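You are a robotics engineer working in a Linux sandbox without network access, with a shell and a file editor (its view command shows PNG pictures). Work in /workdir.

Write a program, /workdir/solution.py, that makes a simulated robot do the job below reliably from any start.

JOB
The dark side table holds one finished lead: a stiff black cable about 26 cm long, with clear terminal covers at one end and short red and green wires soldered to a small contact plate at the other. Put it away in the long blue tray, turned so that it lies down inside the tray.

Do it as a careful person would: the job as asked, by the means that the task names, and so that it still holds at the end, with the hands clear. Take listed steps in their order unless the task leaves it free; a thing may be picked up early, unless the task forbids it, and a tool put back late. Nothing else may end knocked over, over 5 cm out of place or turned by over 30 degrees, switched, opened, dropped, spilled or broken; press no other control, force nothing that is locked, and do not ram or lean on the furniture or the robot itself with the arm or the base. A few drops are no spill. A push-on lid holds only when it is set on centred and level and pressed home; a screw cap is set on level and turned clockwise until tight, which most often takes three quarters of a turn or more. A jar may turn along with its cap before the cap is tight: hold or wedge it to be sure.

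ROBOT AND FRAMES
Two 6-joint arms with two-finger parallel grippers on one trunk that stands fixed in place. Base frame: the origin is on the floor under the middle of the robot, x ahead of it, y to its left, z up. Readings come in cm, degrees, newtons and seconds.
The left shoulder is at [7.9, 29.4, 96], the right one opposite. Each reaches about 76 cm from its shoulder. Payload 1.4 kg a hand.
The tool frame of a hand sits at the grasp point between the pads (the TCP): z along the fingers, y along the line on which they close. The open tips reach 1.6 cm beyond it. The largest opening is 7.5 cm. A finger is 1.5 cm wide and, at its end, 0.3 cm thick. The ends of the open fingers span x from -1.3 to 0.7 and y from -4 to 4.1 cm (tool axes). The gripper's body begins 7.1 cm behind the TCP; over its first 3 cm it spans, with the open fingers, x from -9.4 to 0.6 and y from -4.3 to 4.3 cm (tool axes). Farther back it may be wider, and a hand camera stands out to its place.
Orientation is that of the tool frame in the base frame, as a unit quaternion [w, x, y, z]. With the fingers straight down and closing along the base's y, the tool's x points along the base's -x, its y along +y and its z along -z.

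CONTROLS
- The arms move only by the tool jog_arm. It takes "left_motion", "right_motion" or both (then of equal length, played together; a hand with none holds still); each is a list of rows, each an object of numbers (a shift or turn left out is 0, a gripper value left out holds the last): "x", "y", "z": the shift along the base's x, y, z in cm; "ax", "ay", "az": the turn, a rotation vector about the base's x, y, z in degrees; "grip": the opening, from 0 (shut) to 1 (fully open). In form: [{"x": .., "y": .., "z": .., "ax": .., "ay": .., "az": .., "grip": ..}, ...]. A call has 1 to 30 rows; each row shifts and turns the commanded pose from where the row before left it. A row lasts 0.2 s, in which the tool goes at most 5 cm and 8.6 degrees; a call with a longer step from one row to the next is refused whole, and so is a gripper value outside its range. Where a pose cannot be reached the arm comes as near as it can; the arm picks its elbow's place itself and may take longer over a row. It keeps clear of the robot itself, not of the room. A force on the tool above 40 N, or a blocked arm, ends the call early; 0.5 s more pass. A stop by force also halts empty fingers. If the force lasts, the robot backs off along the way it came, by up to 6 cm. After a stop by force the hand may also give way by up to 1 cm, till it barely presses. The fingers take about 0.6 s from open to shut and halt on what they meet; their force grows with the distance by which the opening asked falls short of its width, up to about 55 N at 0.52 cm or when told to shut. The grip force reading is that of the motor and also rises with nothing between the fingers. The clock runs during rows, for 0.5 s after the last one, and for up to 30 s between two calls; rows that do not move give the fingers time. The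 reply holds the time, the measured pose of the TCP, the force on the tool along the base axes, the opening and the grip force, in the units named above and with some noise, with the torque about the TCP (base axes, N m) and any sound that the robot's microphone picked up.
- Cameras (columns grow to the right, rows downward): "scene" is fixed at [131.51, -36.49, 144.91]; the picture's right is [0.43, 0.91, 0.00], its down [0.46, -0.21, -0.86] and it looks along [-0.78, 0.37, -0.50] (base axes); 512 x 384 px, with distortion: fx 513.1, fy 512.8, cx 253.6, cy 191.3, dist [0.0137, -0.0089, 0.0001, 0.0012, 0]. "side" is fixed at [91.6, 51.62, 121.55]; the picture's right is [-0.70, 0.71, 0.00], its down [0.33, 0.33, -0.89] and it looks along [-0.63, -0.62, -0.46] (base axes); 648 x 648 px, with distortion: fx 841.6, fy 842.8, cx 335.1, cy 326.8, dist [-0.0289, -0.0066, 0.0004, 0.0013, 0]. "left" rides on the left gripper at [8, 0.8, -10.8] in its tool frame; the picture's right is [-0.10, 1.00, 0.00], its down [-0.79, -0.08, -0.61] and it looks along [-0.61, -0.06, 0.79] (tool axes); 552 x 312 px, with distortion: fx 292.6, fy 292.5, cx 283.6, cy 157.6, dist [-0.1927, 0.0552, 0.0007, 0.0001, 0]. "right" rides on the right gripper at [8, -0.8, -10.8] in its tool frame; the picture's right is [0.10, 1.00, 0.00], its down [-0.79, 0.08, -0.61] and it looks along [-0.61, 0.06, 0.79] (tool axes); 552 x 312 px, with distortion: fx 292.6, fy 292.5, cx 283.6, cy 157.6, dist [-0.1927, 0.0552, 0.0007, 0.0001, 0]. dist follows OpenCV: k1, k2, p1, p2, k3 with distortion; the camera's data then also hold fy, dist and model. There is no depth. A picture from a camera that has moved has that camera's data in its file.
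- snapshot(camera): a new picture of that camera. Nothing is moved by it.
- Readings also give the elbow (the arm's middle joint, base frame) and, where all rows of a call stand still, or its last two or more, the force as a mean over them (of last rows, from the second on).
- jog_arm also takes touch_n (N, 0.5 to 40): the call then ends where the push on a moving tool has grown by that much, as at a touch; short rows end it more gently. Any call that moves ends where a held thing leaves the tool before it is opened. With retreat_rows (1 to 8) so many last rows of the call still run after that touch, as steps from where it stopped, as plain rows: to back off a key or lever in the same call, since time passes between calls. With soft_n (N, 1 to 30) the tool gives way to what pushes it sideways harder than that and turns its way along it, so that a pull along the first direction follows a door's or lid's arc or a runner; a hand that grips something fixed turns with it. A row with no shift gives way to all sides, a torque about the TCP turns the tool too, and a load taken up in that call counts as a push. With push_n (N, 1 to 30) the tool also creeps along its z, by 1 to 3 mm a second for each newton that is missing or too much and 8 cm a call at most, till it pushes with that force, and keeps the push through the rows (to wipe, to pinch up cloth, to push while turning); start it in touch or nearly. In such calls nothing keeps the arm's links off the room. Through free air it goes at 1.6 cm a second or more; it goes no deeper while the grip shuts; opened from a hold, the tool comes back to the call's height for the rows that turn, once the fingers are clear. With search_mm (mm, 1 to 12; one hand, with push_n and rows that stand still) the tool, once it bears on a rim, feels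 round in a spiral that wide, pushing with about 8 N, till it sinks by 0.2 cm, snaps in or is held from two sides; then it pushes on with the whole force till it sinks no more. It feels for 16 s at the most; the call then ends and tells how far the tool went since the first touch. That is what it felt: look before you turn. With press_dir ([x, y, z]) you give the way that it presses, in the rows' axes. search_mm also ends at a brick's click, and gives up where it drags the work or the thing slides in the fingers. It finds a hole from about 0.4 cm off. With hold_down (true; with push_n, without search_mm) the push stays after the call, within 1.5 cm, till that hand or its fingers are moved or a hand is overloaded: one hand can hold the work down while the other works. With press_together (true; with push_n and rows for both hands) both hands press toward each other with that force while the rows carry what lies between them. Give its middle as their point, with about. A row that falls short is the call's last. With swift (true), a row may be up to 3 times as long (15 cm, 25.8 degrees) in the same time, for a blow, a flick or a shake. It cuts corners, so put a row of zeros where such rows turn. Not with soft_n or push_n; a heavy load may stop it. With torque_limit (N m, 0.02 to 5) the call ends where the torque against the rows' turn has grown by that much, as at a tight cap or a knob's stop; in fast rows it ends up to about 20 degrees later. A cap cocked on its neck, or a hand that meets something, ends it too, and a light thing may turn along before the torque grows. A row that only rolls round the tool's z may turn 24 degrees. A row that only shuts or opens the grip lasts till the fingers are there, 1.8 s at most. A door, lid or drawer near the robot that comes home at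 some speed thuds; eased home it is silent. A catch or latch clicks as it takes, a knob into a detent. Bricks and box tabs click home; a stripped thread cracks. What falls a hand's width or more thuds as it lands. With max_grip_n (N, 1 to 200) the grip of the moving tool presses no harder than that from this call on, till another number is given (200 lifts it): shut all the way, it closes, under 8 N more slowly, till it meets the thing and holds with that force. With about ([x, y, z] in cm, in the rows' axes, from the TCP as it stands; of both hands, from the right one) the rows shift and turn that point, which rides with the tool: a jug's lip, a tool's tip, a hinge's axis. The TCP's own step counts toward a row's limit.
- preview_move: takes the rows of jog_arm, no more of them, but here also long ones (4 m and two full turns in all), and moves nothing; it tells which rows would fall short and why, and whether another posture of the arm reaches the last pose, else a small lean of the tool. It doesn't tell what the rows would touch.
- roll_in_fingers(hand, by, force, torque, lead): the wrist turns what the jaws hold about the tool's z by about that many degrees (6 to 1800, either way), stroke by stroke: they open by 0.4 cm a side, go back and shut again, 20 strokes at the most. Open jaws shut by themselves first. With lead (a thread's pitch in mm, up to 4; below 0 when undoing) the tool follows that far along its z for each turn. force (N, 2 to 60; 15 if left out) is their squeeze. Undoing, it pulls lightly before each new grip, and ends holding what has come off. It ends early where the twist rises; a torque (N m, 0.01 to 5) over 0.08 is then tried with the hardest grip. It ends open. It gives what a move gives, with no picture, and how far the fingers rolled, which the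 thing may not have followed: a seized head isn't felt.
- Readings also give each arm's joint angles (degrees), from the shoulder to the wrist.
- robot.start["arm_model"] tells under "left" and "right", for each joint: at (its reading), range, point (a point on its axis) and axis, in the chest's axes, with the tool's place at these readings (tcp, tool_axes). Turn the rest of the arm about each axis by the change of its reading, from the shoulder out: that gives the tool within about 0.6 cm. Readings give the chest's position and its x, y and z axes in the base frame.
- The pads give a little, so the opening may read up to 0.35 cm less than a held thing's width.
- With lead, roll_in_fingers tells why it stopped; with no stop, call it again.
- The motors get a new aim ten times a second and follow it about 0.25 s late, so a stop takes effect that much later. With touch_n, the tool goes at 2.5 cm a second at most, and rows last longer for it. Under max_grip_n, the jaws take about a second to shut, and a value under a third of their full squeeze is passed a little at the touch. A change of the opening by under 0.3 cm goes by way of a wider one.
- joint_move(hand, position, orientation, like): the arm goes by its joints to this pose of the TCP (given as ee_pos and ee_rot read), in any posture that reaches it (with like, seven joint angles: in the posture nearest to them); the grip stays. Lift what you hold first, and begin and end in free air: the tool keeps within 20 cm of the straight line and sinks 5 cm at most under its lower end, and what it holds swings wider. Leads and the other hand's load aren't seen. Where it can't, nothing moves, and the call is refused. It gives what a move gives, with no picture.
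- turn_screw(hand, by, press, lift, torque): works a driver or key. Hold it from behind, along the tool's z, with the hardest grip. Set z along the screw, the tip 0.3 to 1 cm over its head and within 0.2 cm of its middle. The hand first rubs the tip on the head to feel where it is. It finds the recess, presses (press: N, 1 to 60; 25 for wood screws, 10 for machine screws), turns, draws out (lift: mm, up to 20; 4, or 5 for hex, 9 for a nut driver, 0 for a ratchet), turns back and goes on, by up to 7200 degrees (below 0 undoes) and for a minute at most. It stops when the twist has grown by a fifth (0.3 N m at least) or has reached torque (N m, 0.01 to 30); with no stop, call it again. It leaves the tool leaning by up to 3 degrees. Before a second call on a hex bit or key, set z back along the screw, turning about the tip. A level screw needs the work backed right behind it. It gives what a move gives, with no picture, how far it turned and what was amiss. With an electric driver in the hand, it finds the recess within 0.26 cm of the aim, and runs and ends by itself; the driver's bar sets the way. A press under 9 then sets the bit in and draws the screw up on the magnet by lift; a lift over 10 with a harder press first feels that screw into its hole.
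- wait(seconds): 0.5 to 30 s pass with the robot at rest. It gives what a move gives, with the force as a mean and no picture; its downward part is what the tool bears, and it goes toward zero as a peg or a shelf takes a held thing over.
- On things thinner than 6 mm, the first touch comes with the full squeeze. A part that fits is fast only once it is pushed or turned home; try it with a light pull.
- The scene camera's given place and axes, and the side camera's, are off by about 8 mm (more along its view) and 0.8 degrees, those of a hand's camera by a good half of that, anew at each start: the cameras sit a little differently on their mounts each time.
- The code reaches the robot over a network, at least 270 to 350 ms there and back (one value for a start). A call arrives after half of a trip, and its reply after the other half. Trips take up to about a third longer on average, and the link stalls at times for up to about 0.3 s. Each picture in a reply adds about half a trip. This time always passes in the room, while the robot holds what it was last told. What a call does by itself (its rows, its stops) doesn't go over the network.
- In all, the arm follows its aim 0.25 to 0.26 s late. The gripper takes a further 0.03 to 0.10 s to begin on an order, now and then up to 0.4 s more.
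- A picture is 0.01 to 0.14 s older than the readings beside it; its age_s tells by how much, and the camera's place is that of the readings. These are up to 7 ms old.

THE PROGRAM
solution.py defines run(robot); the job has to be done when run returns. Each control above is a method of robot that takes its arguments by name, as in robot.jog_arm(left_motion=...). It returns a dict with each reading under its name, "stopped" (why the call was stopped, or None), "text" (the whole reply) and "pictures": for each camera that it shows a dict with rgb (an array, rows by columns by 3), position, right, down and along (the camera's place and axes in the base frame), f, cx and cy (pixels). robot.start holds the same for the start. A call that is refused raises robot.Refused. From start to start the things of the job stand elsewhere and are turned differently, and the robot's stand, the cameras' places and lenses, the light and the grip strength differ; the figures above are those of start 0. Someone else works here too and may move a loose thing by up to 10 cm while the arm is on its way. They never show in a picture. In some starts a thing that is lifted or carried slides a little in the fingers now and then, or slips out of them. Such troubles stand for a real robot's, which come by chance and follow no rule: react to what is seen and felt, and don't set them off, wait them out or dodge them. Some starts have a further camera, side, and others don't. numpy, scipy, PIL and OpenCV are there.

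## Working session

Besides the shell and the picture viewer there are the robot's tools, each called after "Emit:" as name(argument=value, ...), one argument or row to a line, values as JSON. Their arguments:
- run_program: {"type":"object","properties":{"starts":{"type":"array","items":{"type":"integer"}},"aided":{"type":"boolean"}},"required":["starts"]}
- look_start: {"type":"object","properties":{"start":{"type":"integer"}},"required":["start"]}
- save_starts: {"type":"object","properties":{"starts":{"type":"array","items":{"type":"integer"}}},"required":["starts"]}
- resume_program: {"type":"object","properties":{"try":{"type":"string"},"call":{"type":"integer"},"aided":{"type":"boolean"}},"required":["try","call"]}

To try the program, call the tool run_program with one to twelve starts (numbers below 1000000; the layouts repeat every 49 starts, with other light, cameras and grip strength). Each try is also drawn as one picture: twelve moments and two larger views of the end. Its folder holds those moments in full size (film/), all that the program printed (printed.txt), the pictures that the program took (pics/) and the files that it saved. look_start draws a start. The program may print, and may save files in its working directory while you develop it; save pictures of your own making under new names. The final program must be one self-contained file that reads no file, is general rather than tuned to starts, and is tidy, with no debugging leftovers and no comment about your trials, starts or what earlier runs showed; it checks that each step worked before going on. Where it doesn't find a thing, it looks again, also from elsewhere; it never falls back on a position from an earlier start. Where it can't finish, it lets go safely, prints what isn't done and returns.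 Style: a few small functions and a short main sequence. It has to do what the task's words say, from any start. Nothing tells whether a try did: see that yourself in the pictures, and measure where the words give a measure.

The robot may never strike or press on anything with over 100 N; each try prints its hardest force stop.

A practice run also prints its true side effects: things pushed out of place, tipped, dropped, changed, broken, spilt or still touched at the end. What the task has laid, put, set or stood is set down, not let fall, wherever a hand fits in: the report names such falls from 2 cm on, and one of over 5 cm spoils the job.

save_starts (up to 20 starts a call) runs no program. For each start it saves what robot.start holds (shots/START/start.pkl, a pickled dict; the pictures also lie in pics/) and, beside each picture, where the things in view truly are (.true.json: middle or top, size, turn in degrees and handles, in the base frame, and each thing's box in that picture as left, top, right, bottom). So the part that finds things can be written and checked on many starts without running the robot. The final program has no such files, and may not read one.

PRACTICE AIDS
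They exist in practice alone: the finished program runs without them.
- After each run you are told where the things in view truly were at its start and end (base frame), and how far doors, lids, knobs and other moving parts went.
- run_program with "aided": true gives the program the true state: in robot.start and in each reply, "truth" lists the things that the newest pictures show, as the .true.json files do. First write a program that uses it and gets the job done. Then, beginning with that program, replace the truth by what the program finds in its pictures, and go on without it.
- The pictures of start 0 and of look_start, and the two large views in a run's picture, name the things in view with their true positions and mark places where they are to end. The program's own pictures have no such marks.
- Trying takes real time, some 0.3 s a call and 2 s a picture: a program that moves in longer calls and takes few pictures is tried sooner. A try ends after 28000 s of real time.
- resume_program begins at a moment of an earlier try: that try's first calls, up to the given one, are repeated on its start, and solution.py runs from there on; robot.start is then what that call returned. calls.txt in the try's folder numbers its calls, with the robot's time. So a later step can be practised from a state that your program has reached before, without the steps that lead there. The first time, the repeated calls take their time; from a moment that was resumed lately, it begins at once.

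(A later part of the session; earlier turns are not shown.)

```bash
cd /workdir && sed -n 361,720p solution.py
```

```text
    """Poses of the lead on the tray's floor, and their costs."""
    bow = placed(lead_points([-12.0, 12.0]), lead * [0, 0, 0, 0, 0, 1])[:, 1].mean() / 2
    options = np.array(list(product((0, 180), np.arange(-2, 2.1, 0.5))))
    points = [(shift, bow if flip else -bow, TRAY_FLOOR + CABLE_RADIUS) for flip, shift in options]
    turns = [(tray[3] + flip, 0, lead[5]) for flip, _ in options]
    return np.c_[placed(np.array(points), tray), turns], 1.5 * options[:, 1] ** 2


def stopovers(lead, tray):
    """Poses of the lead on the table between where it lies and where the tray stands, clear of the tray."""
    spots = [a + share * (b - a) for a in placed(lead_points([-5.0, 0, 5]), lead)[:, :2]
             for b in placed(np.array([[-7.0, 0, 0], [0, 0, 0]]), tray)[:, :2] for share in (0.15, 0.3, 0.45)]
    poses = np.array([[*spot, tray[2] + CABLE_RADIUS, tray[3] + turn, 0, lead[5]]
                      for spot in spots for turn in range(0, 360, 20)])
    return poses[beyond_rim(tray, placed(LEAD_LINE, poses)).min(1) > 3]


def best_put(hand, grips, tray, goals, goal_cost):
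    """For each grip, the hand's pose at the best of these goals, and its cost."""
    poses, cost = holds(hand, goals, grips, tray, EASY_SIDE_TO_PUT)
    cost += goal_cost[:, None]
    return poses[cost.argmin(0), np.arange(cost.shape[1])], cost.min(0)


def plan(lead, tray, tried):
    """The cheapest way to bring the lead to the tray, by preference with a hand and facing not yet tried.

    Gives (hand, grip, pose to pick at, pose at a stopover on the table or None).
    """
    to_tray = {hand: best_put(hand, GRIPS, tray, *tray_goals(lead, tray)) for hand in HANDS}
    picks = {hand: [part[0] for part in holds(hand, lead, GRIPS, tray, EASY_SIDE_TO_PICK)] for hand in HANDS}

    def cheapest(puts):
        totals = {hand: GRIP_COST + picks[hand][1] + puts[hand][1] + ((puts[hand][0] - picks[hand][0])[:, 3] / 90) ** 2
                  + [2 * tried.count((hand, facing)) for facing in GRIPS[:, 1]] for hand in HANDS}
        hand = min(HANDS, key=lambda h: totals[h].min())
        best = totals[hand].argmin()
        return totals[hand][best], hand, GRIPS[best], picks[hand][0][best], puts[hand][0][best]

    cost, hand, grip, pick, _ = cheapest(to_tray)
    stops = stopovers(lead, tray)
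    if cost > 2 * STOPOVER_COST and len(stops):
        onward = [GRIP_COST + holds(h, stops, GRIPS, tray, EASY_SIDE_TO_PICK)[1] + to_tray[h][1] for h in HANDS]
        onward = np.min(onward, (0, 2)) + STOPOVER_COST
        detour, *steps = cheapest({h: best_put(h, GRIPS, tray, stops, onward) for h in HANDS})
        if detour < cost:
            return steps
    expect(np.isfinite(cost), "the lead or the tray is out of reach")
    return hand, grip, pick, None


def viewpoint(hand, target, heading):
    """A pose from which the hand's camera overlooks the target, facing as near that heading as it can."""
    turn, lean, side, extra = np.array(list(product(range(-90, 91, 15), range(0, 51, 5), SIDES[:5], (0, 4, 8)))).T
    heading = unwound(hand, heading + turn)
    back = 13 + 0.25 * lean + extra
    poses = np.c_[target[0] - back * np.cos(np.radians(heading)), target[1] - back * np.sin(np.radians(heading)),
                  np.full(len(back), TABLE[2] + LOOK_HEIGHT), heading, lean, side]
    cost = (turn / 20) ** 2 + (lean / 15) ** 2 + (side / 7) ** 2 + (extra / 4) ** 2
    cost += 100 * (1 - reach_left(hand, poses)).clip(0) + 10 * (22 - poses[:, 0]).clip(0)
    return poses[cost.argmin()]




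def route(hand, start, goal, speed):
    """Poses from start to goal, easing in and out; off the straight line only as far as the arm's reach needs it."""
    def path(bow, count):
        share = (1 - np.cos(np.linspace(0, np.pi, count + 1)))[:, None] / 2
        return start + share * (goal - start) + np.sin(np.pi * share) * bow[..., None, :]

    pull, lean, side = np.array(list(product((0, 3, 6, 9), SIDES, SIDES))).T
    bows = np.c_[np.outer(pull, homeward(hand, (start + goal) / 2)), 0 * pull, 0 * pull, lean, side]
    spare = reach_left(hand, path(bows, 20))
    lack = (min(1, *spare[0, [0, -1]]) - spare.min(1)).clip(0)
    bow = bows[np.argmin((pull / 5) ** 2 + (lean / 4) ** 2 + (side / 10) ** 2 + 20 * lack)]
    span = np.abs(goal - start) + 2 * np.abs(bow)
    return path(bow, 1 + int(1.6 * max(np.linalg.norm(span[:3]) / speed, np.linalg.norm(span[3:]) / 7)))
# ------------------------------------------------------------------ moving

class Rig:
    """The robot, its latest readings, and what the pictures have told so far."""

    def __init__(self, robot):
        self.robot, self.reading = robot, robot.start
        self.aim = {hand: self.pose(hand) for hand in HANDS}
        self.fixed_cameras = {name: {} for name in ("scene", "side") if name in robot.start["pictures"]}
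        self.tray = None
        self.tried = []

    def pose(self, hand):
        w, x, y, z = self.reading[hand + "_ee_rot"]
        turn = Rotation.from_quat([x, y, z, w])
        heading, side, tip = (turn * Rotation.from_euler("y", np.pi)).as_euler("ZXY", degrees=True)
        return np.r_[self.reading[hand + "_ee_pos"] + turn.apply(PINCH), unwound(hand, heading), -tip, side]

    def opening(self, hand):
        return self.reading[hand + "_opening"]

    def holding(self, hand):
        return 0.33 < self.opening(hand) < 0.9

    def jog(self, hand, rows):
        """Play the rows; False if they were refused or cut short."""
        for first in range(0, len(rows), 30):
            try:
                self.reading = self.robot.jog_arm(**{hand + "_motion": rows[first:first + 30]})
            except self.robot.Refused:
                return False
            if self.reading["stopped"] or hand + " hand out of reach" in self.reading["text"]:
                return False
        return True

    def picture(self, camera):
        pic = self.robot.snapshot(camera=camera)["pictures"][camera]
        if camera in HANDS:
            return {**pic, "fingers": finger_mask(pic, self.pose(camera), self.opening(camera))}
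        return pic


def move(rig, hand, goal, speed=3.0, opening=None):
    """Take the hand's aim to a pose, at so many cm a row. False if it is held up or falls short."""
    path = route(hand, rig.aim[hand], goal, speed)
    axes = tool_axes(path)
    turns = Rotation.from_matrix(axes[1:] @ axes[:-1].swapaxes(1, 2)).as_rotvec(degrees=True)
    steps = np.c_[np.diff(path[:, :3] - axes @ PINCH, axis=0), turns]
    rows = [dict(zip(("x", "y", "z", "ax", "ay", "az"), step.tolist())) for step in steps]
    if opening is not None:
        rows[0]["grip"] = float(opening / FULL_OPENING)
    done = rig.jog(hand, rows) and np.all(np.abs(rig.pose(hand) - goal) < [3.5, 3.5, 3.5, 8, 8, 8])
    rig.aim[hand] = goal if done else rig.pose(hand)
    return done


def set_opening(rig, hand, opening):
    rig.jog(hand, [{"grip": opening / FULL_OPENING}])


def touch_down(rig, hand, pose):
    """Sink onto a pose in small steps till the hand no longer follows. False if it doesn't end near the pose."""
    if np.linalg.norm((pose - rig.aim[hand])[:2]) > 1:
        move(rig, hand, pose + (rig.aim[hand] - pose) * UP, speed=1.2)
    if move(rig, hand, pose + 1.5 * UP, speed=1.2):
        miss = (pose - rig.pose(hand)) * [1, 1, 0, 0, 0, 0]
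        if np.linalg.norm(miss) > 0.5:
            move(rig, hand, rig.aim[hand] + miss)
    while rig.pose(hand)[2] > pose[2] - 2.5:
        before = rig.pose(hand)[2]
        done = move(rig, hand, rig.aim[hand] - 0.6 * UP)
        now = rig.pose(hand)[2]
        if not done or now - rig.aim[hand][2] > 1.2 + 4 * max(before - now - 0.2, 0):
            break
    return np.all(np.abs(rig.pose(hand) - pose)[:3] < [1.5, 1.5, 2.5])


def let_go(rig, hand):
    """Ease off, so that the fingers drag nothing along, and open them a little."""
    move(rig, hand, rig.aim[hand] + (rig.pose(hand) - rig.aim[hand] + 0.9) * UP)
    set_opening(rig, hand, 2.2)


def rise(rig, hand):
    """Take a low hand up, clear of the tray and the lead."""
    pose = rig.aim[hand]
    height = TABLE[2] + CLEAR_HEIGHT - pose[2]
    if height > 1:
        move(rig, hand, pose + height * np.r_[0.15 * homeward(hand, pose), 1, 0, 0, 0], speed=2)


def park(rig, hands=HANDS):
    for hand in hands:
        if np.linalg.norm((rig.pose(hand) - PARKED[hand])[:3]) > 3:
            rise(rig, hand)
            move(rig, hand, PARKED[hand])


def overlook(rig, hand, target, heading):
    """Bring this hand high over the target, with the other one out of its way."""
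    park(rig, set(HANDS) - {hand})
    rise(rig, hand)
    move(rig, hand, viewpoint(hand, target, heading), opening=FULL_OPENING)


# ------------------------------------------------------------------ looking

def locate_tray(rig):
    """Find the tray with no guess at its place, and correct the fixed cameras' places by it."""
    park(rig)
    for camera in [*rig.fixed_cameras, *HANDS]:
        if camera in HANDS:
            overlook(rig, camera, TABLE, -ARM_BASE[camera][1])
        seen = fit_tray([rig.picture(camera)], TABLE, [14, 14, 1.2, 60, 0.8, 0.8], 0.5)
        if seen is not None:
            break
    expect(seen is not None, "the tray was not found")
    rig.tray = seen * FLAT + TABLE * UP
    for camera in rig.fixed_cameras:
        pic = rig.picture(camera)
        seen = fit_tray([pic], rig.tray, [2, 2, 1.5, 1.5, 1, 1], 0.3)
        rig.fixed_cameras[camera] = anchored(pic, rig.tray if seen is None else seen, rig.tray)


def fixed_views(rig):
    """New pictures from the fixed cameras. Follows the tray in them, in case it has been moved."""
    pics = [{**rig.picture(camera), **place} for camera, place in rig.fixed_cameras.items()]
    seen = fit_tray(pics, rig.tray, [5, 5, 0.01, 10, 0.01, 0.01], 0.25)
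    if seen is not None:
        rig.tray = seen * FLAT + TABLE * UP
    return pics


def match_to_arm(rig, hand, seen):
    """Shift the tray and the fixed cameras, so that the arm's readings bring the hand to what they show."""
    pinch = rig.pose(hand)[None, :3]
    shift = (pinch - placed(seen_from(seen, pinch), rig.tray))[0] * [1, 1, 0]
    rig.tray[:3] += shift
    for place in rig.fixed_cameras.values():
        place["position"] = place["position"] + shift


def survey(rig):
    """Where the lead is, by the fixed cameras together with a hand's, from one place after another."""
    if rig.tray is None:
        locate_tray(rig)
    outlooks = [("right", rig.tray, wrap(rig.tray[3] - 30, 180) + 30), ("left", TABLE, -30), ("right", TABLE, 30)]
    for count, (hand, target, heading) in enumerate(outlooks):
        overlook(rig, hand, target, heading)
        pics, pic = fixed_views(rig), rig.picture(hand)
        seen = fit_tray([pic], rig.tray, [3, 3, 1.5, 3.5, 3.5, 3.5], 0.4)
        if seen is not None and count == 0:
            match_to_arm(rig, hand, seen)
        pics = [{**fixed, **place} for fixed, place in zip(pics, rig.fixed_cameras.values())]
        lead = find_lead(pics + [pic if seen is None else {**pic, **anchored(pic, seen, rig.tray)}], rig.tray)
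        if lead is not None:
            return lead
    raise Setback("the lead was not found")


def tray_under(rig, hand):
    """The tray's pose, set sideways and turned to where the hand sees it right below; None if it doesn't."""
    seen = fit_tray([rig.picture(hand)], rig.tray, [2, 2, 1, 3, 3, 3], 0.2)
    if seen is None:
        return None
    pinch, turn = rig.pose(hand)[:3], seen * TURN
    offset = placed(np.array([[seen_from(rig.tray, pinch)[0], seen_from(seen, pinch)[1], 0]]), turn)[0]
    return np.r_[pinch[:2] - offset[:2], TABLE[2], turn[3:]]


def grip_as_seen(pics, hand, pose, lead, grip):
    """The grip, with the place along the lead at which the pictures show the hand at this pose to hold it."""
    guess = lead + (pose[3] - pinches(hand, lead, grip)[0, 0, 3]) * TURN
    guess[:3] += pose[:3] - [*pinches(hand, guess, grip)[0, 0, :2], TABLE[2] + CABLE_RADIUS]
    seen, cable, wires = follow_lead(pics, guess, [3, 0.7, 0.7, 3, 2, 15])
    return np.r_[seen_from(seen, pose[:3])[0], grip[1:]] if cable > 0.3 and wires > 0.3 else grip


# ------------------------------------------------------------------ the job

def line_up_with_cable(rig, hand, lead, grip, pose):
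    """Bring the open fingers down over the cable, steered by the hand's camera. Gives the pose to pinch at."""
    overlook(rig, hand, lead, pose[3])
    opening = np.clip(2 * room_at(rig.tray, pose) - 5, 2.2, 4.2)
    seen = lead
    for height, doubt in (7.5, [1.6, 1.1, 0.8, 2.5, 3, 15]), (3.5, [1.2, 0.4, 0.6, 2, 2.5, 12]):
        expect(move(rig, hand, pose + height * UP, speed=2, opening=opening), "the hand was held up over the lead")
        now = find_lead(fixed_views(rig), rig.tray)
        expect(now is None or np.linalg.norm((now - lead)[:2]) < 2.5, "the lead was moved")
        seen, cable, _ = follow_lead([rig.picture(hand)], seen, doubt)
        expect(cable > 0.3, "the lead did not show under the hand")
        nearest = np.r_[seen_from(seen, pose[:3])[0], grip[1:]]
        pose = pose + (pinches(hand, seen, nearest)[0, 0] - pose) * FLAT
    ground = TABLE[2] + TRAY_FLOOR * (beyond_rim(rig.tray, pose[:3]) < 0)
    return np.r_[pose[:2], ground + CABLE_RADIUS, pose[3:]]


def carry(rig, hand, pose):
    """Take the held lead up, across and down again till it hangs over a pose. False if it is lost or held up."""
    over = pose + CARRY_HEIGHT * UP
    path = [(rig.aim[hand] + (over - rig.aim[hand] + 0.7) * UP, 1.2), (over, 2), (pose + HANG_HEIGHT * UP, 1.2)]
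    return all(move(rig, hand, stop, speed) and rig.holding(hand) for stop, speed in path)


def line_up_with_tray(rig, hand, lead, grip, excess):
    """Carry the lead to where it is seen to hang over the tray's floor. Gives the pose to lay it down at."""
    tray, in_sight = rig.tray, False
    for _ in range(5):
        (pose,), (cost,) = best_put(hand, grip, tray, *tray_goals(lead, tray))
        expect(np.isfinite(cost), "the tray is out of reach")
        miss = pose - rig.pose(hand)
        if in_sight and np.linalg.norm(miss[:2]) < 3 and abs(miss[3]) < 10:
            return pose
        expect(carry(rig, hand, pose + excess * UP), "the lead slipped out or was held up on its way")
        pics, under = fixed_views(rig), tray_under(rig, hand)
        in_sight = under is not None
        tray = under if in_sight else rig.tray
        pics = [{**pic, **anchored(pic, rig.tray, tray)} for pic in pics]
        grip = grip_as_seen(pics, hand, rig.pose(hand) - excess * UP, lead, grip)
    raise Setback("the lead could not be lined up with the tray")


def move_lead(rig, lead):
    """Lay the lead into the tray, or down at a stopover if no hand reaches both. Failing that, put it back."""
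    hand, grip, origin, goal = plan(lead, rig.tray, rig.tried)
    rig.tried.append((hand, grip[1]))
    origin = line_up_with_cable(rig, hand, lead, grip, origin)
    expect(touch_down(rig, hand, origin), "the fingers did not get down to the cable")
    excess = rig.pose(hand)[2] - origin[2]  # how much too high the arm reads with its fingertips on the ground
    set_opening(rig, hand, 0)
    try:
        expect(rig.holding(hand), "the fingers missed the cable")
        if goal is None:
            goal = line_up_with_tray(rig, hand, lead, grip, excess)
        else:
            expect(carry(rig, hand, goal + excess * UP), "the lead slipped out or was held up on its way")
        expect(touch_down(rig, hand, goal + excess * UP), "the lead did not come down all the way")
        expect(rig.holding(hand), "the lead slipped out as it came down")
    except Setback:
        if rig.holding(hand):
            carry(rig, hand, origin + excess * UP)
            touch_down(rig, hand, origin + excess * UP)
        raise
    finally:
        let_go(rig, hand)


def put_away(rig):
    """Work till the lead is seen to lie down in the tray. False if that doesn't come about."""
    for attempts_left in reversed(range(ATTEMPTS + 1)):
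        try:
            lead = survey(rig)
            if lies_in_tray(lead, rig.tray):
                return True
            if attempts_left:
                move_lead(rig, lead)
        except Setback as setback:
            print(f"Setback: {setback}.")
            rig.tray = None
    return False


def run(robot):
    rig = Rig(robot)
    done = put_away(rig)
    park(rig)
    print("The lead lies in the tray." if done else "Not done: the lead was not seen to lie down in the tray.")
```

```bash
cd /workdir && cat build.py && ls src && for f in src/*; do echo "== $f"; head -3 $f | cat -A | cut -c1-80; echo ...; tail -3 $f | cat -A | cut -c1-80; done; grep -n "def route" -B6 src/*
```

```text
import sys
s=''.join(open('src/'+f).read() for f in('a_vision.py','b_plan.py','c_act.py'))
if sys.argv[1]=='final':
    s=''.join(l for l in s.splitlines(True) if '# DEV' not in l)
else:
    s+=open('src/z_dev.py').read()
    for extra in sys.argv[2:]: s+='\n'+(open(extra).read() if extra.endswith('.py') else extra)+'\n'
open('solution.py','w').write(s);compile(s,'solution.py','exec');print(len(s.splitlines()),'lines')
a_vision.py
b_plan.py
c_act.py
z_dev.py
== src/a_vision.py
"""Lay the finished lead down inside the long blue tray.$
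$
The shapes of the tray and the lead are fitted to the pictures. One hand pinches
...
    return fit_lead(pics, [guess + steps], oddness)$
$
$
== src/b_plan.py
# ------------------------------------------------------------------ planning$
$
# A grip is (place along the lead, which of its ends the hand faces, lean toward
...
    span = np.abs(goal - start) + 2 * np.abs(bow)$
    if np.any(bow): note("bow", bow, lack[0], lack.min())  # DEV$
    return path(bow, 1 + int(1.6 * max(np.linalg.norm(span[:3]) / speed, np.lina
== src/c_act.py
# ------------------------------------------------------------------ moving$
$
class Rig:$
...
    done = put_away(rig)$
    park(rig)$
    print("The lead lies in the tray." if done else "Not done: the lead was not 
== src/z_dev.py
$
$
import pickle as _pk, time as _tm$
...
    finally:$
        open("notes.txt", "w").write("\n".join(_OUT) + "\n")$
        _pk.dump(_LOG, open("log.pkl", "wb"))$
src/b_plan.py-128-    cost += 100 * (1 - reach_left(hand, poses)).clip(0) + 10 * (22 - poses[:, 0]).clip(0)
src/b_plan.py-129-    return poses[cost.argmin()]
src/b_plan.py-130-
src/b_plan.py-131-
src/b_plan.py-132-
src/b_plan.py-133-
src/b_plan.py:134:def route(hand, start, goal, speed):
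```

View /workdir/m.png

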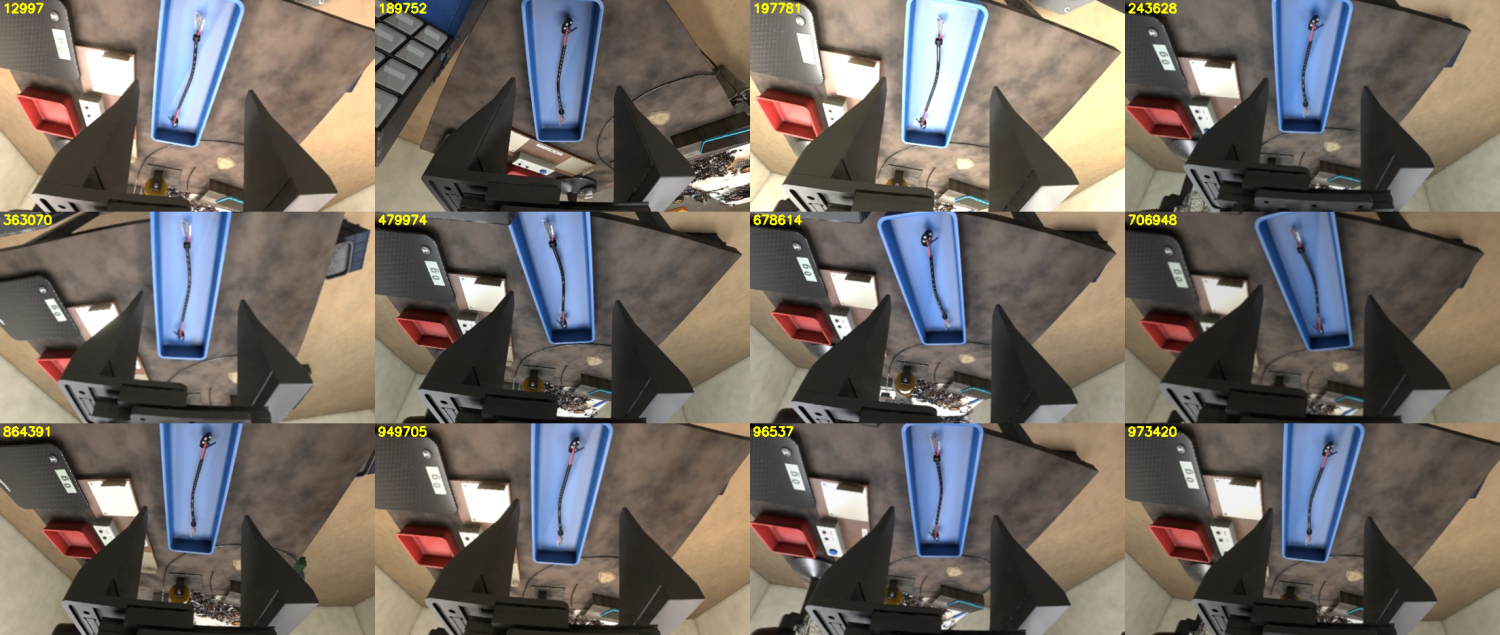

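```bash
cd /workdir && cp solution.py /tmp/sol_before.py && python3 - <<'E'
p='src/b_plan.py'
s=open(p).read()
s=s.replace("\n\n\n\n\ndef route","\n\n\ndef route").rstrip("\n")+"\n\n\n"
open(p,'w').write(s)
E
python3 build.py final && diff /tmp/sol_before.py solution.py; python3 -c "
import ast
print(ast.dump(ast.parse(open('/tmp/sol_before.py').read()))==ast.dump(ast.parse(open('solution.py').read())))"; md5sum solution.py; rm -rf src_v6; cp -r src src_v6
```

```text
705 lines
424,425d423
< 
< 
438a437,438
> 
> 
True
021bb8c3375ed11512b83dcea5a93fbe  solution.py
```

Emit:
run_program(
  starts=[5100,605784,813736,650901,152604,523833,263310,945643,862929,183712,500300,921005],
)

```text
start 5100: the program ran to its end; ended at 121 s after 45 calls; force stops 0; side effects: none; picture: runs/019_start5100/film.png
truly, at the start (base frame, cm): soldered lead middle [47.7, 7.0, 77.2], turned -120.0 degrees; done tray top [62.3, -4.9, 76.4], turned -130.0 degrees; spare notched contact plate middle [45.5, -33.9, 85.7], turned -135.0 degrees; rubber grommet middle [40.5, -38.9, 85.5], turned -135.0 degrees; top left small parts cabinet drawer middle [53.2, -32.4, 87.0], slid to 0.0 (shut 0.0, open 12.5); top second small parts cabinet drawer middle [48.6, -37.0, 87.0], slid to 0.0 (shut 0.0, open 12.5); spare notched contact plate middle [48.3, -36.7, 85.7], turned -110.0 degrees; rubber grommet middle [43.4, -40.0, 85.5], turned -135.0 degrees; second left small parts cabinet drawer middle [53.2, -32.4, 79.7], slid to 0.0 (shut 0.0, open 12.5); top third small parts cabinet drawer middle [44.0, -41.5, 87.0], slid to 0.0 (shut 0.0, open 12.5); sponge middle [31.8, -24.7, 63.6]; blue finished-work tray middle [62.3, -4.9, 78.0], turned -130.0 degrees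; second second small parts cabinet drawer middle [48.6, -37.0, 79.7], slid to 0.0 (shut 0.0, open 12.5); rubber grommet middle [44.5, -42.8, 85.5], turned -135.0 degrees; spare notched contact plate middle [51.2, -39.5, 85.7], turned -85.0 degrees; second third small parts cabinet drawer middle [44.0, -41.5, 79.7], slid to 0.0 (shut 0.0, open 12.5)
truly, at the end (base frame, cm): soldered lead middle [61.4, -4.5, 77.6], turned -137.0 degrees; done tray top [62.4, -4.8, 76.4], turned -131.0 degrees; rubber grommet middle [40.5, -38.9, 85.5], turned -135.0 degrees; rubber grommet middle [43.4, -40.0, 85.5], turned -135.0 degrees; top third small parts cabinet drawer middle [44.0, -41.5, 87.0], slid to 0.0 (shut 0.0, open 12.5); top right small parts cabinet drawer middle [39.5, -46.1, 87.0], slid to 0.0 (shut 0.0, open 12.5); top second small parts cabinet drawer middle [48.6, -37.0, 87.0], slid to 0.0 (shut 0.0, open 12.5); top left small parts cabinet drawer middle [53.2, -32.4, 87.0], slid to 0.0 (shut 0.0, open 12.5); second third small parts cabinet drawer middle [44.0, -41.5, 79.7], slid to 0.0 (shut 0.0, open 12.5); second right small parts cabinet drawer middle [39.5, -46.1, 79.7], slid to 0.0 (shut 0.0, open 12.5); second second small parts cabinet drawer middle [48.6, -37.0, 79.7], slid to 0.0 (shut 0.0, open 12.5); second left small parts cabinet drawer middle [53.2, -32.4, 79.7], slid to 0.0 (shut 0.0, open 12.5); sponge middle [31.8, -24.7, 63.6]; third third small parts cabinet drawer middle [44.0, -41.5, 72.4], slid to 0.0 (shut 0.0, open 12.5); third right small parts cabinet drawer middle [39.5, -46.1, 72.4], slid to 0.0 (shut 0.0, open 12.5); third second small parts cabinet drawer middle [48.6, -37.0, 72.4], slid to 0.0 (shut 0.0, open 12.5)
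truly, parts that move: top left small parts cabinet drawer slides from 0 (shut) to 125 (open) mm: 0 at the start, 0 to 0 on the way, 0 at the end; top second small parts cabinet drawer slides from 0 (shut) to 125 (open) mm: 0 at the start, 0 to 0 on the way, 0 at the end; second left small parts cabinet drawer slides from 0 (shut) to 125 (open) mm: 0 at the start, 0 to 0 on the way, 0 at the end; top third small parts cabinet drawer slides from 0 (shut) to 125 (open) mm: 0 at the start, 0 to 0 on the way, 0 at the end; second second small parts cabinet drawer slides from 0 (shut) to 125 (open) mm: 0 at the start, 0 to 0 on the way, 0 at the end; second third small parts cabinet drawer slides from 0 (shut) to 125 (open) mm: 0 at the start, 0 to 0 on the way, 0 at the end; top right small parts cabinet drawer slides from 0 (shut) to 125 (open) mm: 0 at the start, 0 to 0 on the way, 0 at the end; second right small parts cabinet drawer slides from 0 (shut) to 125 (open) mm: 0 at the start, 0 to 0 on the way, 0 at the end
The lead lies in the tray.

start 605784: the program ran to its end; ended at 116 s after 44 calls; force stops 0; side effects: none; picture: runs/019_start605784/film.png
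truly, at the start (base frame, cm): soldered lead middle [42.9, 5.3, 77.2], turned 77.0 degrees; done tray top [56.2, -5.9, 76.4], turned 44.0 degrees; spare notched contact plate middle [42.0, -37.4, 85.7], turned -135.0 degrees; top left small parts cabinet drawer middle [49.6, -35.9, 87.0], slid to 0.0 (shut 0.0, open 12.5); top second small parts cabinet drawer middle [45.1, -40.5, 87.0], slid to 0.0 (shut 0.0, open 12.5); spare notched contact plate middle [44.8, -40.3, 85.7], turned -110.0 degrees; rubber grommet middle [37.0, -42.4, 85.5], turned -135.0 degrees; rubber grommet middle [39.8, -43.5, 85.5], turned -135.0 degrees; second left small parts cabinet drawer middle [49.6, -35.9, 79.7], slid to 0.0 (shut 0.0, open 12.5); top third small parts cabinet drawer middle [40.5, -45.1, 87.0], slid to 0.0 (shut 0.0, open 12.5); second second small parts cabinet drawer middle [45.1, -40.5, 79.7], slid to 0.0 (shut 0.0, open 12.5); blue finished-work tray middle [56.2, -5.9, 78.0], turned 44.0 degrees; second third small parts cabinet drawer middle [40.5, -45.1, 79.7], slid to 0.0 (shut 0.0, open 12.5); third left small parts cabinet drawer middle [49.6, -35.9, 72.4], slid to 0.0 (shut 0.0, open 12.5); top right small parts cabinet drawer middle [35.9, -49.6, 87.0], slid to 0.0 (shut 0.0, open 12.5); third second small parts cabinet drawer middle [45.1, -40.5, 72.4], slid to 0.0 (shut 0.0, open 12.5)
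truly, at the end (base frame, cm): soldered lead middle [55.7, -6.7, 77.6], turned 39.0 degrees; done tray top [56.2, -5.8, 76.4], turned 44.0 degrees; spare notched contact plate middle [42.0, -37.4, 85.7], turned -135.0 degrees; rubber grommet middle [37.0, -42.4, 85.5], turned -135.0 degrees; rubber grommet middle [39.8, -43.5, 85.5], turned -135.0 degrees; top second small parts cabinet drawer middle [45.1, -40.5, 87.0], slid to 0.0 (shut 0.0, open 12.5); top third small parts cabinet drawer middle [40.5, -45.1, 87.0], slid to 0.0 (shut 0.0, open 12.5); spare notched contact plate middle [44.8, -40.3, 85.7], turned -110.0 degrees; top left small parts cabinet drawer middle [49.6, -35.9, 87.0], slid to 0.0 (shut 0.0, open 12.5); top right small parts cabinet drawer middle [35.9, -49.6, 87.0], slid to 0.0 (shut 0.0, open 12.5); second second small parts cabinet drawer middle [45.1, -40.5, 79.7], slid to 0.0 (shut 0.0, open 12.5); second third small parts cabinet drawer middle [40.5, -45.1, 79.7], slid to 0.0 (shut 0.0, open 12.5); second left small parts cabinet drawer middle [49.6, -35.9, 79.7], slid to 0.0 (shut 0.0, open 12.5); second right small parts cabinet drawer middle [35.9, -49.6, 79.7], slid to 0.0 (shut 0.0, open 12.5); sponge middle [28.3, -28.3, 63.6]; third second small parts cabinet drawer middle [45.1, -40.5, 72.4], slid to 0.0 (shut 0.0, open 12.5)
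truly, parts that move: top left small parts cabinet drawer slides from 0 (shut) to 125 (open) mm: 0 at the start, 0 to 0 on the way, 0 at the end; top second small parts cabinet drawer slides from 0 (shut) to 125 (open) mm: 0 at the start, 0 to 0 on the way, 0 at the end; second left small parts cabinet drawer slides from 0 (shut) to 125 (open) mm: 0 at the start, 0 to 0 on the way, 0 at the end; top third small parts cabinet drawer slides from 0 (shut) to 125 (open) mm: 0 at the start, 0 to 0 on the way, 0 at the end; second second small parts cabinet drawer slides from 0 (shut) to 125 (open) mm: 0 at the start, 0 to 0 on the way, 0 at the end; second third small parts cabinet drawer slides from 0 (shut) to 125 (open) mm: 0 at the start, 0 to 0 on the way, 0 at the end; third left small parts cabinet drawer slides from 0 (shut) to 125 (open) mm: 0 at the start, 0 to 0 on the way, 0 at the end; top right small parts cabinet drawer slides from 0 (shut) to 125 (open) mm: 0 at the start, 0 to 0 on the way, 0 at the end
The lead lies in the tray.

start 813736: the program ran to its end; ended at 117 s after 44 calls; force stops 0; side effects: none; picture: runs/019_start813736/film.png
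truly, at the start (base frame, cm): soldered lead middle [38.3, 0.9, 77.2], turned -97.0 degrees; done tray top [59.0, -8.8, 76.4], turned -135.0 degrees; spare notched contact plate middle [42.0, -37.4, 85.7], turned -135.0 degrees; top left small parts cabinet drawer middle [49.6, -35.9, 87.0], slid to 0.0 (shut 0.0, open 12.5); rubber grommet middle [37.0, -42.4, 85.5], turned -135.0 degrees; top second small parts cabinet drawer middle [45.1, -40.5, 87.0], slid to 0.0 (shut 0.0, open 12.5); spare notched contact plate middle [44.8, -40.3, 85.7], turned -110.0 degrees; rubber grommet middle [39.8, -43.5, 85.5], turned -135.0 degrees; second left small parts cabinet drawer middle [49.6, -35.9, 79.7], slid to 0.0 (shut 0.0, open 12.5); top third small parts cabinet drawer middle [40.5, -45.1, 87.0], slid to 0.0 (shut 0.0, open 12.5); second second small parts cabinet drawer middle [45.1, -40.5, 79.7], slid to 0.0 (shut 0.0, open 12.5); blue finished-work tray middle [59.0, -8.8, 78.0], turned -135.0 degrees; spare notched contact plate middle [47.6, -43.1, 85.7], turned -85.0 degrees; sponge middle [28.3, -28.3, 63.6]; second third small parts cabinet drawer middle [40.5, -45.1, 79.7], slid to 0.0 (shut 0.0, open 12.5); third left small parts cabinet drawer middle [49.6, -35.9, 72.4], slid to 0.0 (shut 0.0, open 12.5)
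truly, at the end (base frame, cm): soldered lead middle [59.1, -8.3, 77.6], turned -140.0 degrees; done tray top [59.1, -8.8, 76.4], turned -135.0 degrees; rubber grommet middle [37.0, -42.4, 85.5], turned -135.0 degrees; rubber grommet middle [39.8, -43.5, 85.5], turned -135.0 degrees; top second small parts cabinet drawer middle [45.1, -40.5, 87.0], slid to 0.0 (shut 0.0, open 12.5); top third small parts cabinet drawer middle [40.5, -45.1, 87.0], slid to 0.0 (shut 0.0, open 12.5); top left small parts cabinet drawer middle [49.6, -35.9, 87.0], slid to 0.0 (shut 0.0, open 12.5); top right small parts cabinet drawer middle [35.9, -49.6, 87.0], slid to 0.0 (shut 0.0, open 12.5); second second small parts cabinet drawer middle [45.1, -40.5, 79.7], slid to 0.0 (shut 0.0, open 12.5); second third small parts cabinet drawer middle [40.5, -45.1, 79.7], slid to 0.0 (shut 0.0, open 12.5); second left small parts cabinet drawer middle [49.6, -35.9, 79.7], slid to 0.0 (shut 0.0, open 12.5); second right small parts cabinet drawer middle [35.9, -49.6, 79.7], slid to 0.0 (shut 0.0, open 12.5); sponge middle [28.3, -28.3, 63.6]; third second small parts cabinet drawer middle [45.1, -40.5, 72.4], slid to 0.0 (shut 0.0, open 12.5); third third small parts cabinet drawer middle [40.5, -45.1, 72.4], slid to 0.0 (shut 0.0, open 12.5); third left small parts cabinet drawer middle [49.6, -35.9, 72.4], slid to 0.0 (shut 0.0, open 12.5)
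truly, parts that move: top left small parts cabinet drawer slides from 0 (shut) to 125 (open) mm: 0 at the start, 0 to 0 on the way, 0 at the end; top second small parts cabinet drawer slides from 0 (shut) to 125 (open) mm: 0 at the start, 0 to 0 on the way, 0 at the end; second left small parts cabinet drawer slides from 0 (shut) to 125 (open) mm: 0 at the start, 0 to 0 on the way, 0 at the end; top third small parts cabinet drawer slides from 0 (shut) to 125 (open) mm: 0 at the start, 0 to 0 on the way, 0 at the end; second second small parts cabinet drawer slides from 0 (shut) to 125 (open) mm: 0 at the start, 0 to 0 on the way, 0 at the end; second third small parts cabinet drawer slides from 0 (shut) to 125 (open) mm: 0 at the start, 0 to 0 on the way, 0 at the end; third left small parts cabinet drawer slides from 0 (shut) to 125 (open) mm: 0 at the start, 0 to 0 on the way, 0 at the end; second right small parts cabinet drawer slides from 0 (shut) to 125 (open) mm: 0 at the start, 0 to 0 on the way, 0 at the end
The lead lies in the tray.

start 650901: the program ran to its end; ended at 125 s after 46 calls; force stops 0; side effects: none; picture: runs/019_start650901/film.png
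truly, at the start (base frame, cm): soldered lead middle [44.4, -5.6, 77.1], turned 29.0 degrees; done tray top [57.1, -13.8, 76.4], turned -140.0 degrees; spare notched contact plate middle [45.5, -41.0, 85.7], turned -135.0 degrees; rubber grommet middle [40.5, -45.9, 85.5], turned -135.0 degrees; top second small parts cabinet drawer middle [48.6, -44.0, 87.0], slid to 0.0 (shut 0.0, open 12.5); rubber grommet middle [43.4, -47.1, 85.5], turned -135.0 degrees; spare notched contact plate middle [48.4, -43.8, 85.7], turned -110.0 degrees; top left small parts cabinet drawer middle [53.2, -39.5, 87.0], slid to 0.0 (shut 0.0, open 12.5); top third small parts cabinet drawer middle [44.1, -48.6, 87.0], slid to 0.0 (shut 0.0, open 12.5); rubber grommet middle [44.5, -49.9, 85.5], turned -135.0 degrees; second second small parts cabinet drawer middle [48.6, -44.0, 79.7], slid to 0.0 (shut 0.0, open 12.5); second left small parts cabinet drawer middle [53.2, -39.5, 79.7], slid to 0.0 (shut 0.0, open 12.5); top right small parts cabinet drawer middle [39.5, -53.2, 87.0], slid to 0.0 (shut 0.0, open 12.5); spare notched contact plate middle [51.2, -46.6, 85.7], turned -85.0 degrees; second third small parts cabinet drawer middle [44.1, -48.6, 79.7], slid to 0.0 (shut 0.0, open 12.5); sponge middle [31.8, -31.8, 63.6]
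truly, at the end (base frame, cm): soldered lead middle [57.8, -15.4, 77.6], turned 32.0 degrees; done tray top [57.1, -13.8, 76.4], turned -140.0 degrees; rubber grommet middle [40.5, -45.9, 85.5], turned -135.0 degrees; rubber grommet middle [43.4, -47.1, 85.5], turned -135.0 degrees; top second small parts cabinet drawer middle [48.6, -44.0, 87.0], slid to 0.0 (shut 0.0, open 12.5); top third small parts cabinet drawer middle [44.1, -48.6, 87.0], slid to 0.0 (shut 0.0, open 12.5); top left small parts cabinet drawer middle [53.2, -39.5, 87.0], slid to 0.0 (shut 0.0, open 12.5); top right small parts cabinet drawer middle [39.5, -53.2, 87.0], slid to 0.0 (shut 0.0, open 12.5); second second small parts cabinet drawer middle [48.6, -44.0, 79.7], slid to 0.0 (shut 0.0, open 12.5); second third small parts cabinet drawer middle [44.1, -48.6, 79.7], slid to 0.0 (shut 0.0, open 12.5); second left small parts cabinet drawer middle [53.2, -39.5, 79.7], slid to 0.0 (shut 0.0, open 12.5); second right small parts cabinet drawer middle [39.5, -53.2, 79.7], slid to 0.0 (shut 0.0, open 12.5); sponge middle [31.8, -31.8, 63.6]; blue finished-work tray middle [57.1, -13.8, 78.0], turned -140.0 degrees; third second small parts cabinet drawer middle [48.6, -44.0, 72.4], slid to 0.0 (shut 0.0, open 12.5); third third small parts cabinet drawer middle [44.1, -48.6, 72.4], slid to 0.0 (shut 0.0, open 12.5)
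truly, parts that move: top second small parts cabinet drawer slides from 0 (shut) to 125 (open) mm: 0 at the start, 0 to 0 on the way, 0 at the end; top left small parts cabinet drawer slides from 0 (shut) to 125 (open) mm: 0 at the start, 0 to 0 on the way, 0 at the end; top third small parts cabinet drawer slides from 0 (shut) to 125 (open) mm: 0 at the start, 0 to 0 on the way, 0 at the end; second second small parts cabinet drawer slides from 0 (shut) to 125 (open) mm: 0 at the start, 0 to 0 on the way, 0 at the end; second left small parts cabinet drawer slides from 0 (shut) to 125 (open) mm: 0 at the start, 0 to 0 on the way, 0 at the end; top right small parts cabinet drawer slides from 0 (shut) to 125 (open) mm: 0 at the start, 0 to 0 on the way, 0 at the end; second third small parts cabinet drawer slides from 0 (shut) to 125 (open) mm: 0 at the start, 0 to 0 on the way, 0 at the end; second right small parts cabinet drawer slides from 0 (shut) to 125 (open) mm: 0 at the start, 0 to 0 on the way, 0 at the end
The lead lies in the tray.

start 152604: the program ran to its end; ended at 120 s after 44 calls; force stops 0; side effects: none; picture: runs/019_start152604/film.png
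truly, at the start (base frame, cm): soldered lead middle [38.0, 8.7, 77.1], turned -124.0 degrees; done tray top [54.9, -1.2, 76.4], turned 33.0 degrees; spare notched contact plate middle [45.5, -33.9, 85.7], turned -135.0 degrees; rubber grommet middle [40.5, -38.9, 85.5], turned -135.0 degrees; top left small parts cabinet drawer middle [53.2, -32.4, 87.0], slid to 0.0 (shut 0.0, open 12.5); top second small parts cabinet drawer middle [48.6, -37.0, 87.0], slid to 0.0 (shut 0.0, open 12.5); spare notched contact plate middle [48.3, -36.7, 85.7], turned -110.0 degrees; rubber grommet middle [43.4, -40.0, 85.5], turned -135.0 degrees; blue finished-work tray middle [54.9, -1.2, 78.0], turned 33.0 degrees; top third small parts cabinet drawer middle [44.0, -41.5, 87.0], slid to 0.0 (shut 0.0, open 12.5); second left small parts cabinet drawer middle [53.2, -32.4, 79.7], slid to 0.0 (shut 0.0, open 12.5); second second small parts cabinet drawer middle [48.6, -37.0, 79.7], slid to 0.0 (shut 0.0, open 12.5); sponge middle [31.8, -24.7, 63.6]; rubber grommet middle [44.5, -42.8, 85.5], turned -135.0 degrees; spare notched contact plate middle [51.2, -39.5, 85.7], turned -85.0 degrees; second third small parts cabinet drawer middle [44.0, -41.5, 79.7], slid to 0.0 (shut 0.0, open 12.5)
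truly, at the end (base frame, cm): soldered lead middle [54.7, -0.3, 77.6], turned -154.0 degrees; done tray top [54.9, -1.3, 76.4], turned 33.0 degrees; spare notched contact plate middle [45.5, -33.9, 85.7], turned -135.0 degrees; top third small parts cabinet drawer middle [44.0, -41.5, 87.0], slid to 0.0 (shut 0.0, open 12.5); top right small parts cabinet drawer middle [39.5, -46.1, 87.0], slid to 0.0 (shut 0.0, open 12.5); top second small parts cabinet drawer middle [48.6, -37.0, 87.0], slid to 0.0 (shut 0.0, open 12.5); top left small parts cabinet drawer middle [53.2, -32.4, 87.0], slid to 0.0 (shut 0.0, open 12.5); second third small parts cabinet drawer middle [44.0, -41.5, 79.7], slid to 0.0 (shut 0.0, open 12.5); second right small parts cabinet drawer middle [39.5, -46.1, 79.7], slid to 0.0 (shut 0.0, open 12.5); second second small parts cabinet drawer middle [48.6, -37.0, 79.7], slid to 0.0 (shut 0.0, open 12.5); second left small parts cabinet drawer middle [53.2, -32.4, 79.7], slid to 0.0 (shut 0.0, open 12.5); sponge middle [31.8, -24.7, 63.6]; third third small parts cabinet drawer middle [44.0, -41.5, 72.4], slid to 0.0 (shut 0.0, open 12.5); third right small parts cabinet drawer middle [39.5, -46.1, 72.4], slid to 0.0 (shut 0.0, open 12.5); third second small parts cabinet drawer middle [48.6, -37.0, 72.4], slid to 0.0 (shut 0.0, open 12.5); third left small parts cabinet drawer middle [53.2, -32.4, 72.4], slid to 0.0 (shut 0.0, open 12.5)
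truly, parts that move: top left small parts cabinet drawer slides from 0 (shut) to 125 (open) mm: 0 at the start, 0 to 0 on the way, 0 at the end; top second small parts cabinet drawer slides from 0 (shut) to 125 (open) mm: 0 at the start, 0 to 0 on the way, 0 at the end; top third small parts cabinet drawer slides from 0 (shut) to 125 (open) mm: 0 at the start, 0 to 0 on the way, 0 at the end; second left small parts cabinet drawer slides from 0 (shut) to 125 (open) mm: 0 at the start, 0 to 0 on the way, 0 at the end; second second small parts cabinet drawer slides from 0 (shut) to 125 (open) mm: 0 at the start, 0 to 0 on the way, 0 at the end; second third small parts cabinet drawer slides from 0 (shut) to 125 (open) mm: 0 at the start, 0 to 0 on the way, 0 at the end; top right small parts cabinet drawer slides from 0 (shut) to 125 (open) mm: 0 at the start, 0 to 0 on the way, 0 at the end; second right small parts cabinet drawer slides from 0 (shut) to 125 (open) mm: 0 at the start, 0 to 0 on the way, 0 at the end
The lead lies in the tray.

start 523833: the program ran to its end; ended at 116 s after 45 calls; force stops 0; side effects: none; picture: runs/019_start523833/film.png
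truly, at the start (base frame, cm): soldered lead middle [35.1, -1.8, 77.1], turned -143.0 degrees; done tray top [51.5, -12.6, 76.4], turned -149.0 degrees; spare notched contact plate middle [38.4, -41.0, 85.7], turned -135.0 degrees; top left small parts cabinet drawer middle [46.1, -39.5, 87.0], slid to 0.0 (shut 0.0, open 12.5); top second small parts cabinet drawer middle [41.5, -44.0, 87.0], slid to 0.0 (shut 0.0, open 12.5); spare notched contact plate middle [41.3, -43.8, 85.7], turned -110.0 degrees; second left small parts cabinet drawer middle [46.1, -39.5, 79.7], slid to 0.0 (shut 0.0, open 12.5); blue finished-work tray middle [51.5, -12.6, 78.0], turned -149.0 degrees; top third small parts cabinet drawer middle [37.0, -48.6, 87.0], slid to 0.0 (shut 0.0, open 12.5); second second small parts cabinet drawer middle [41.5, -44.0, 79.7], slid to 0.0 (shut 0.0, open 12.5); second third small parts cabinet drawer middle [37.0, -48.6, 79.7], slid to 0.0 (shut 0.0, open 12.5); third left small parts cabinet drawer middle [46.1, -39.5, 72.4], slid to 0.0 (shut 0.0, open 12.5); top right small parts cabinet drawer middle [32.4, -53.2, 87.0], slid to 0.0 (shut 0.0, open 12.5); third second small parts cabinet drawer middle [41.5, -44.0, 72.4], slid to 0.0 (shut 0.0, open 12.5); sponge middle [24.7, -31.8, 63.6]; second right small parts cabinet drawer middle [32.4, -53.2, 79.7], slid to 0.0 (shut 0.0, open 12.5)
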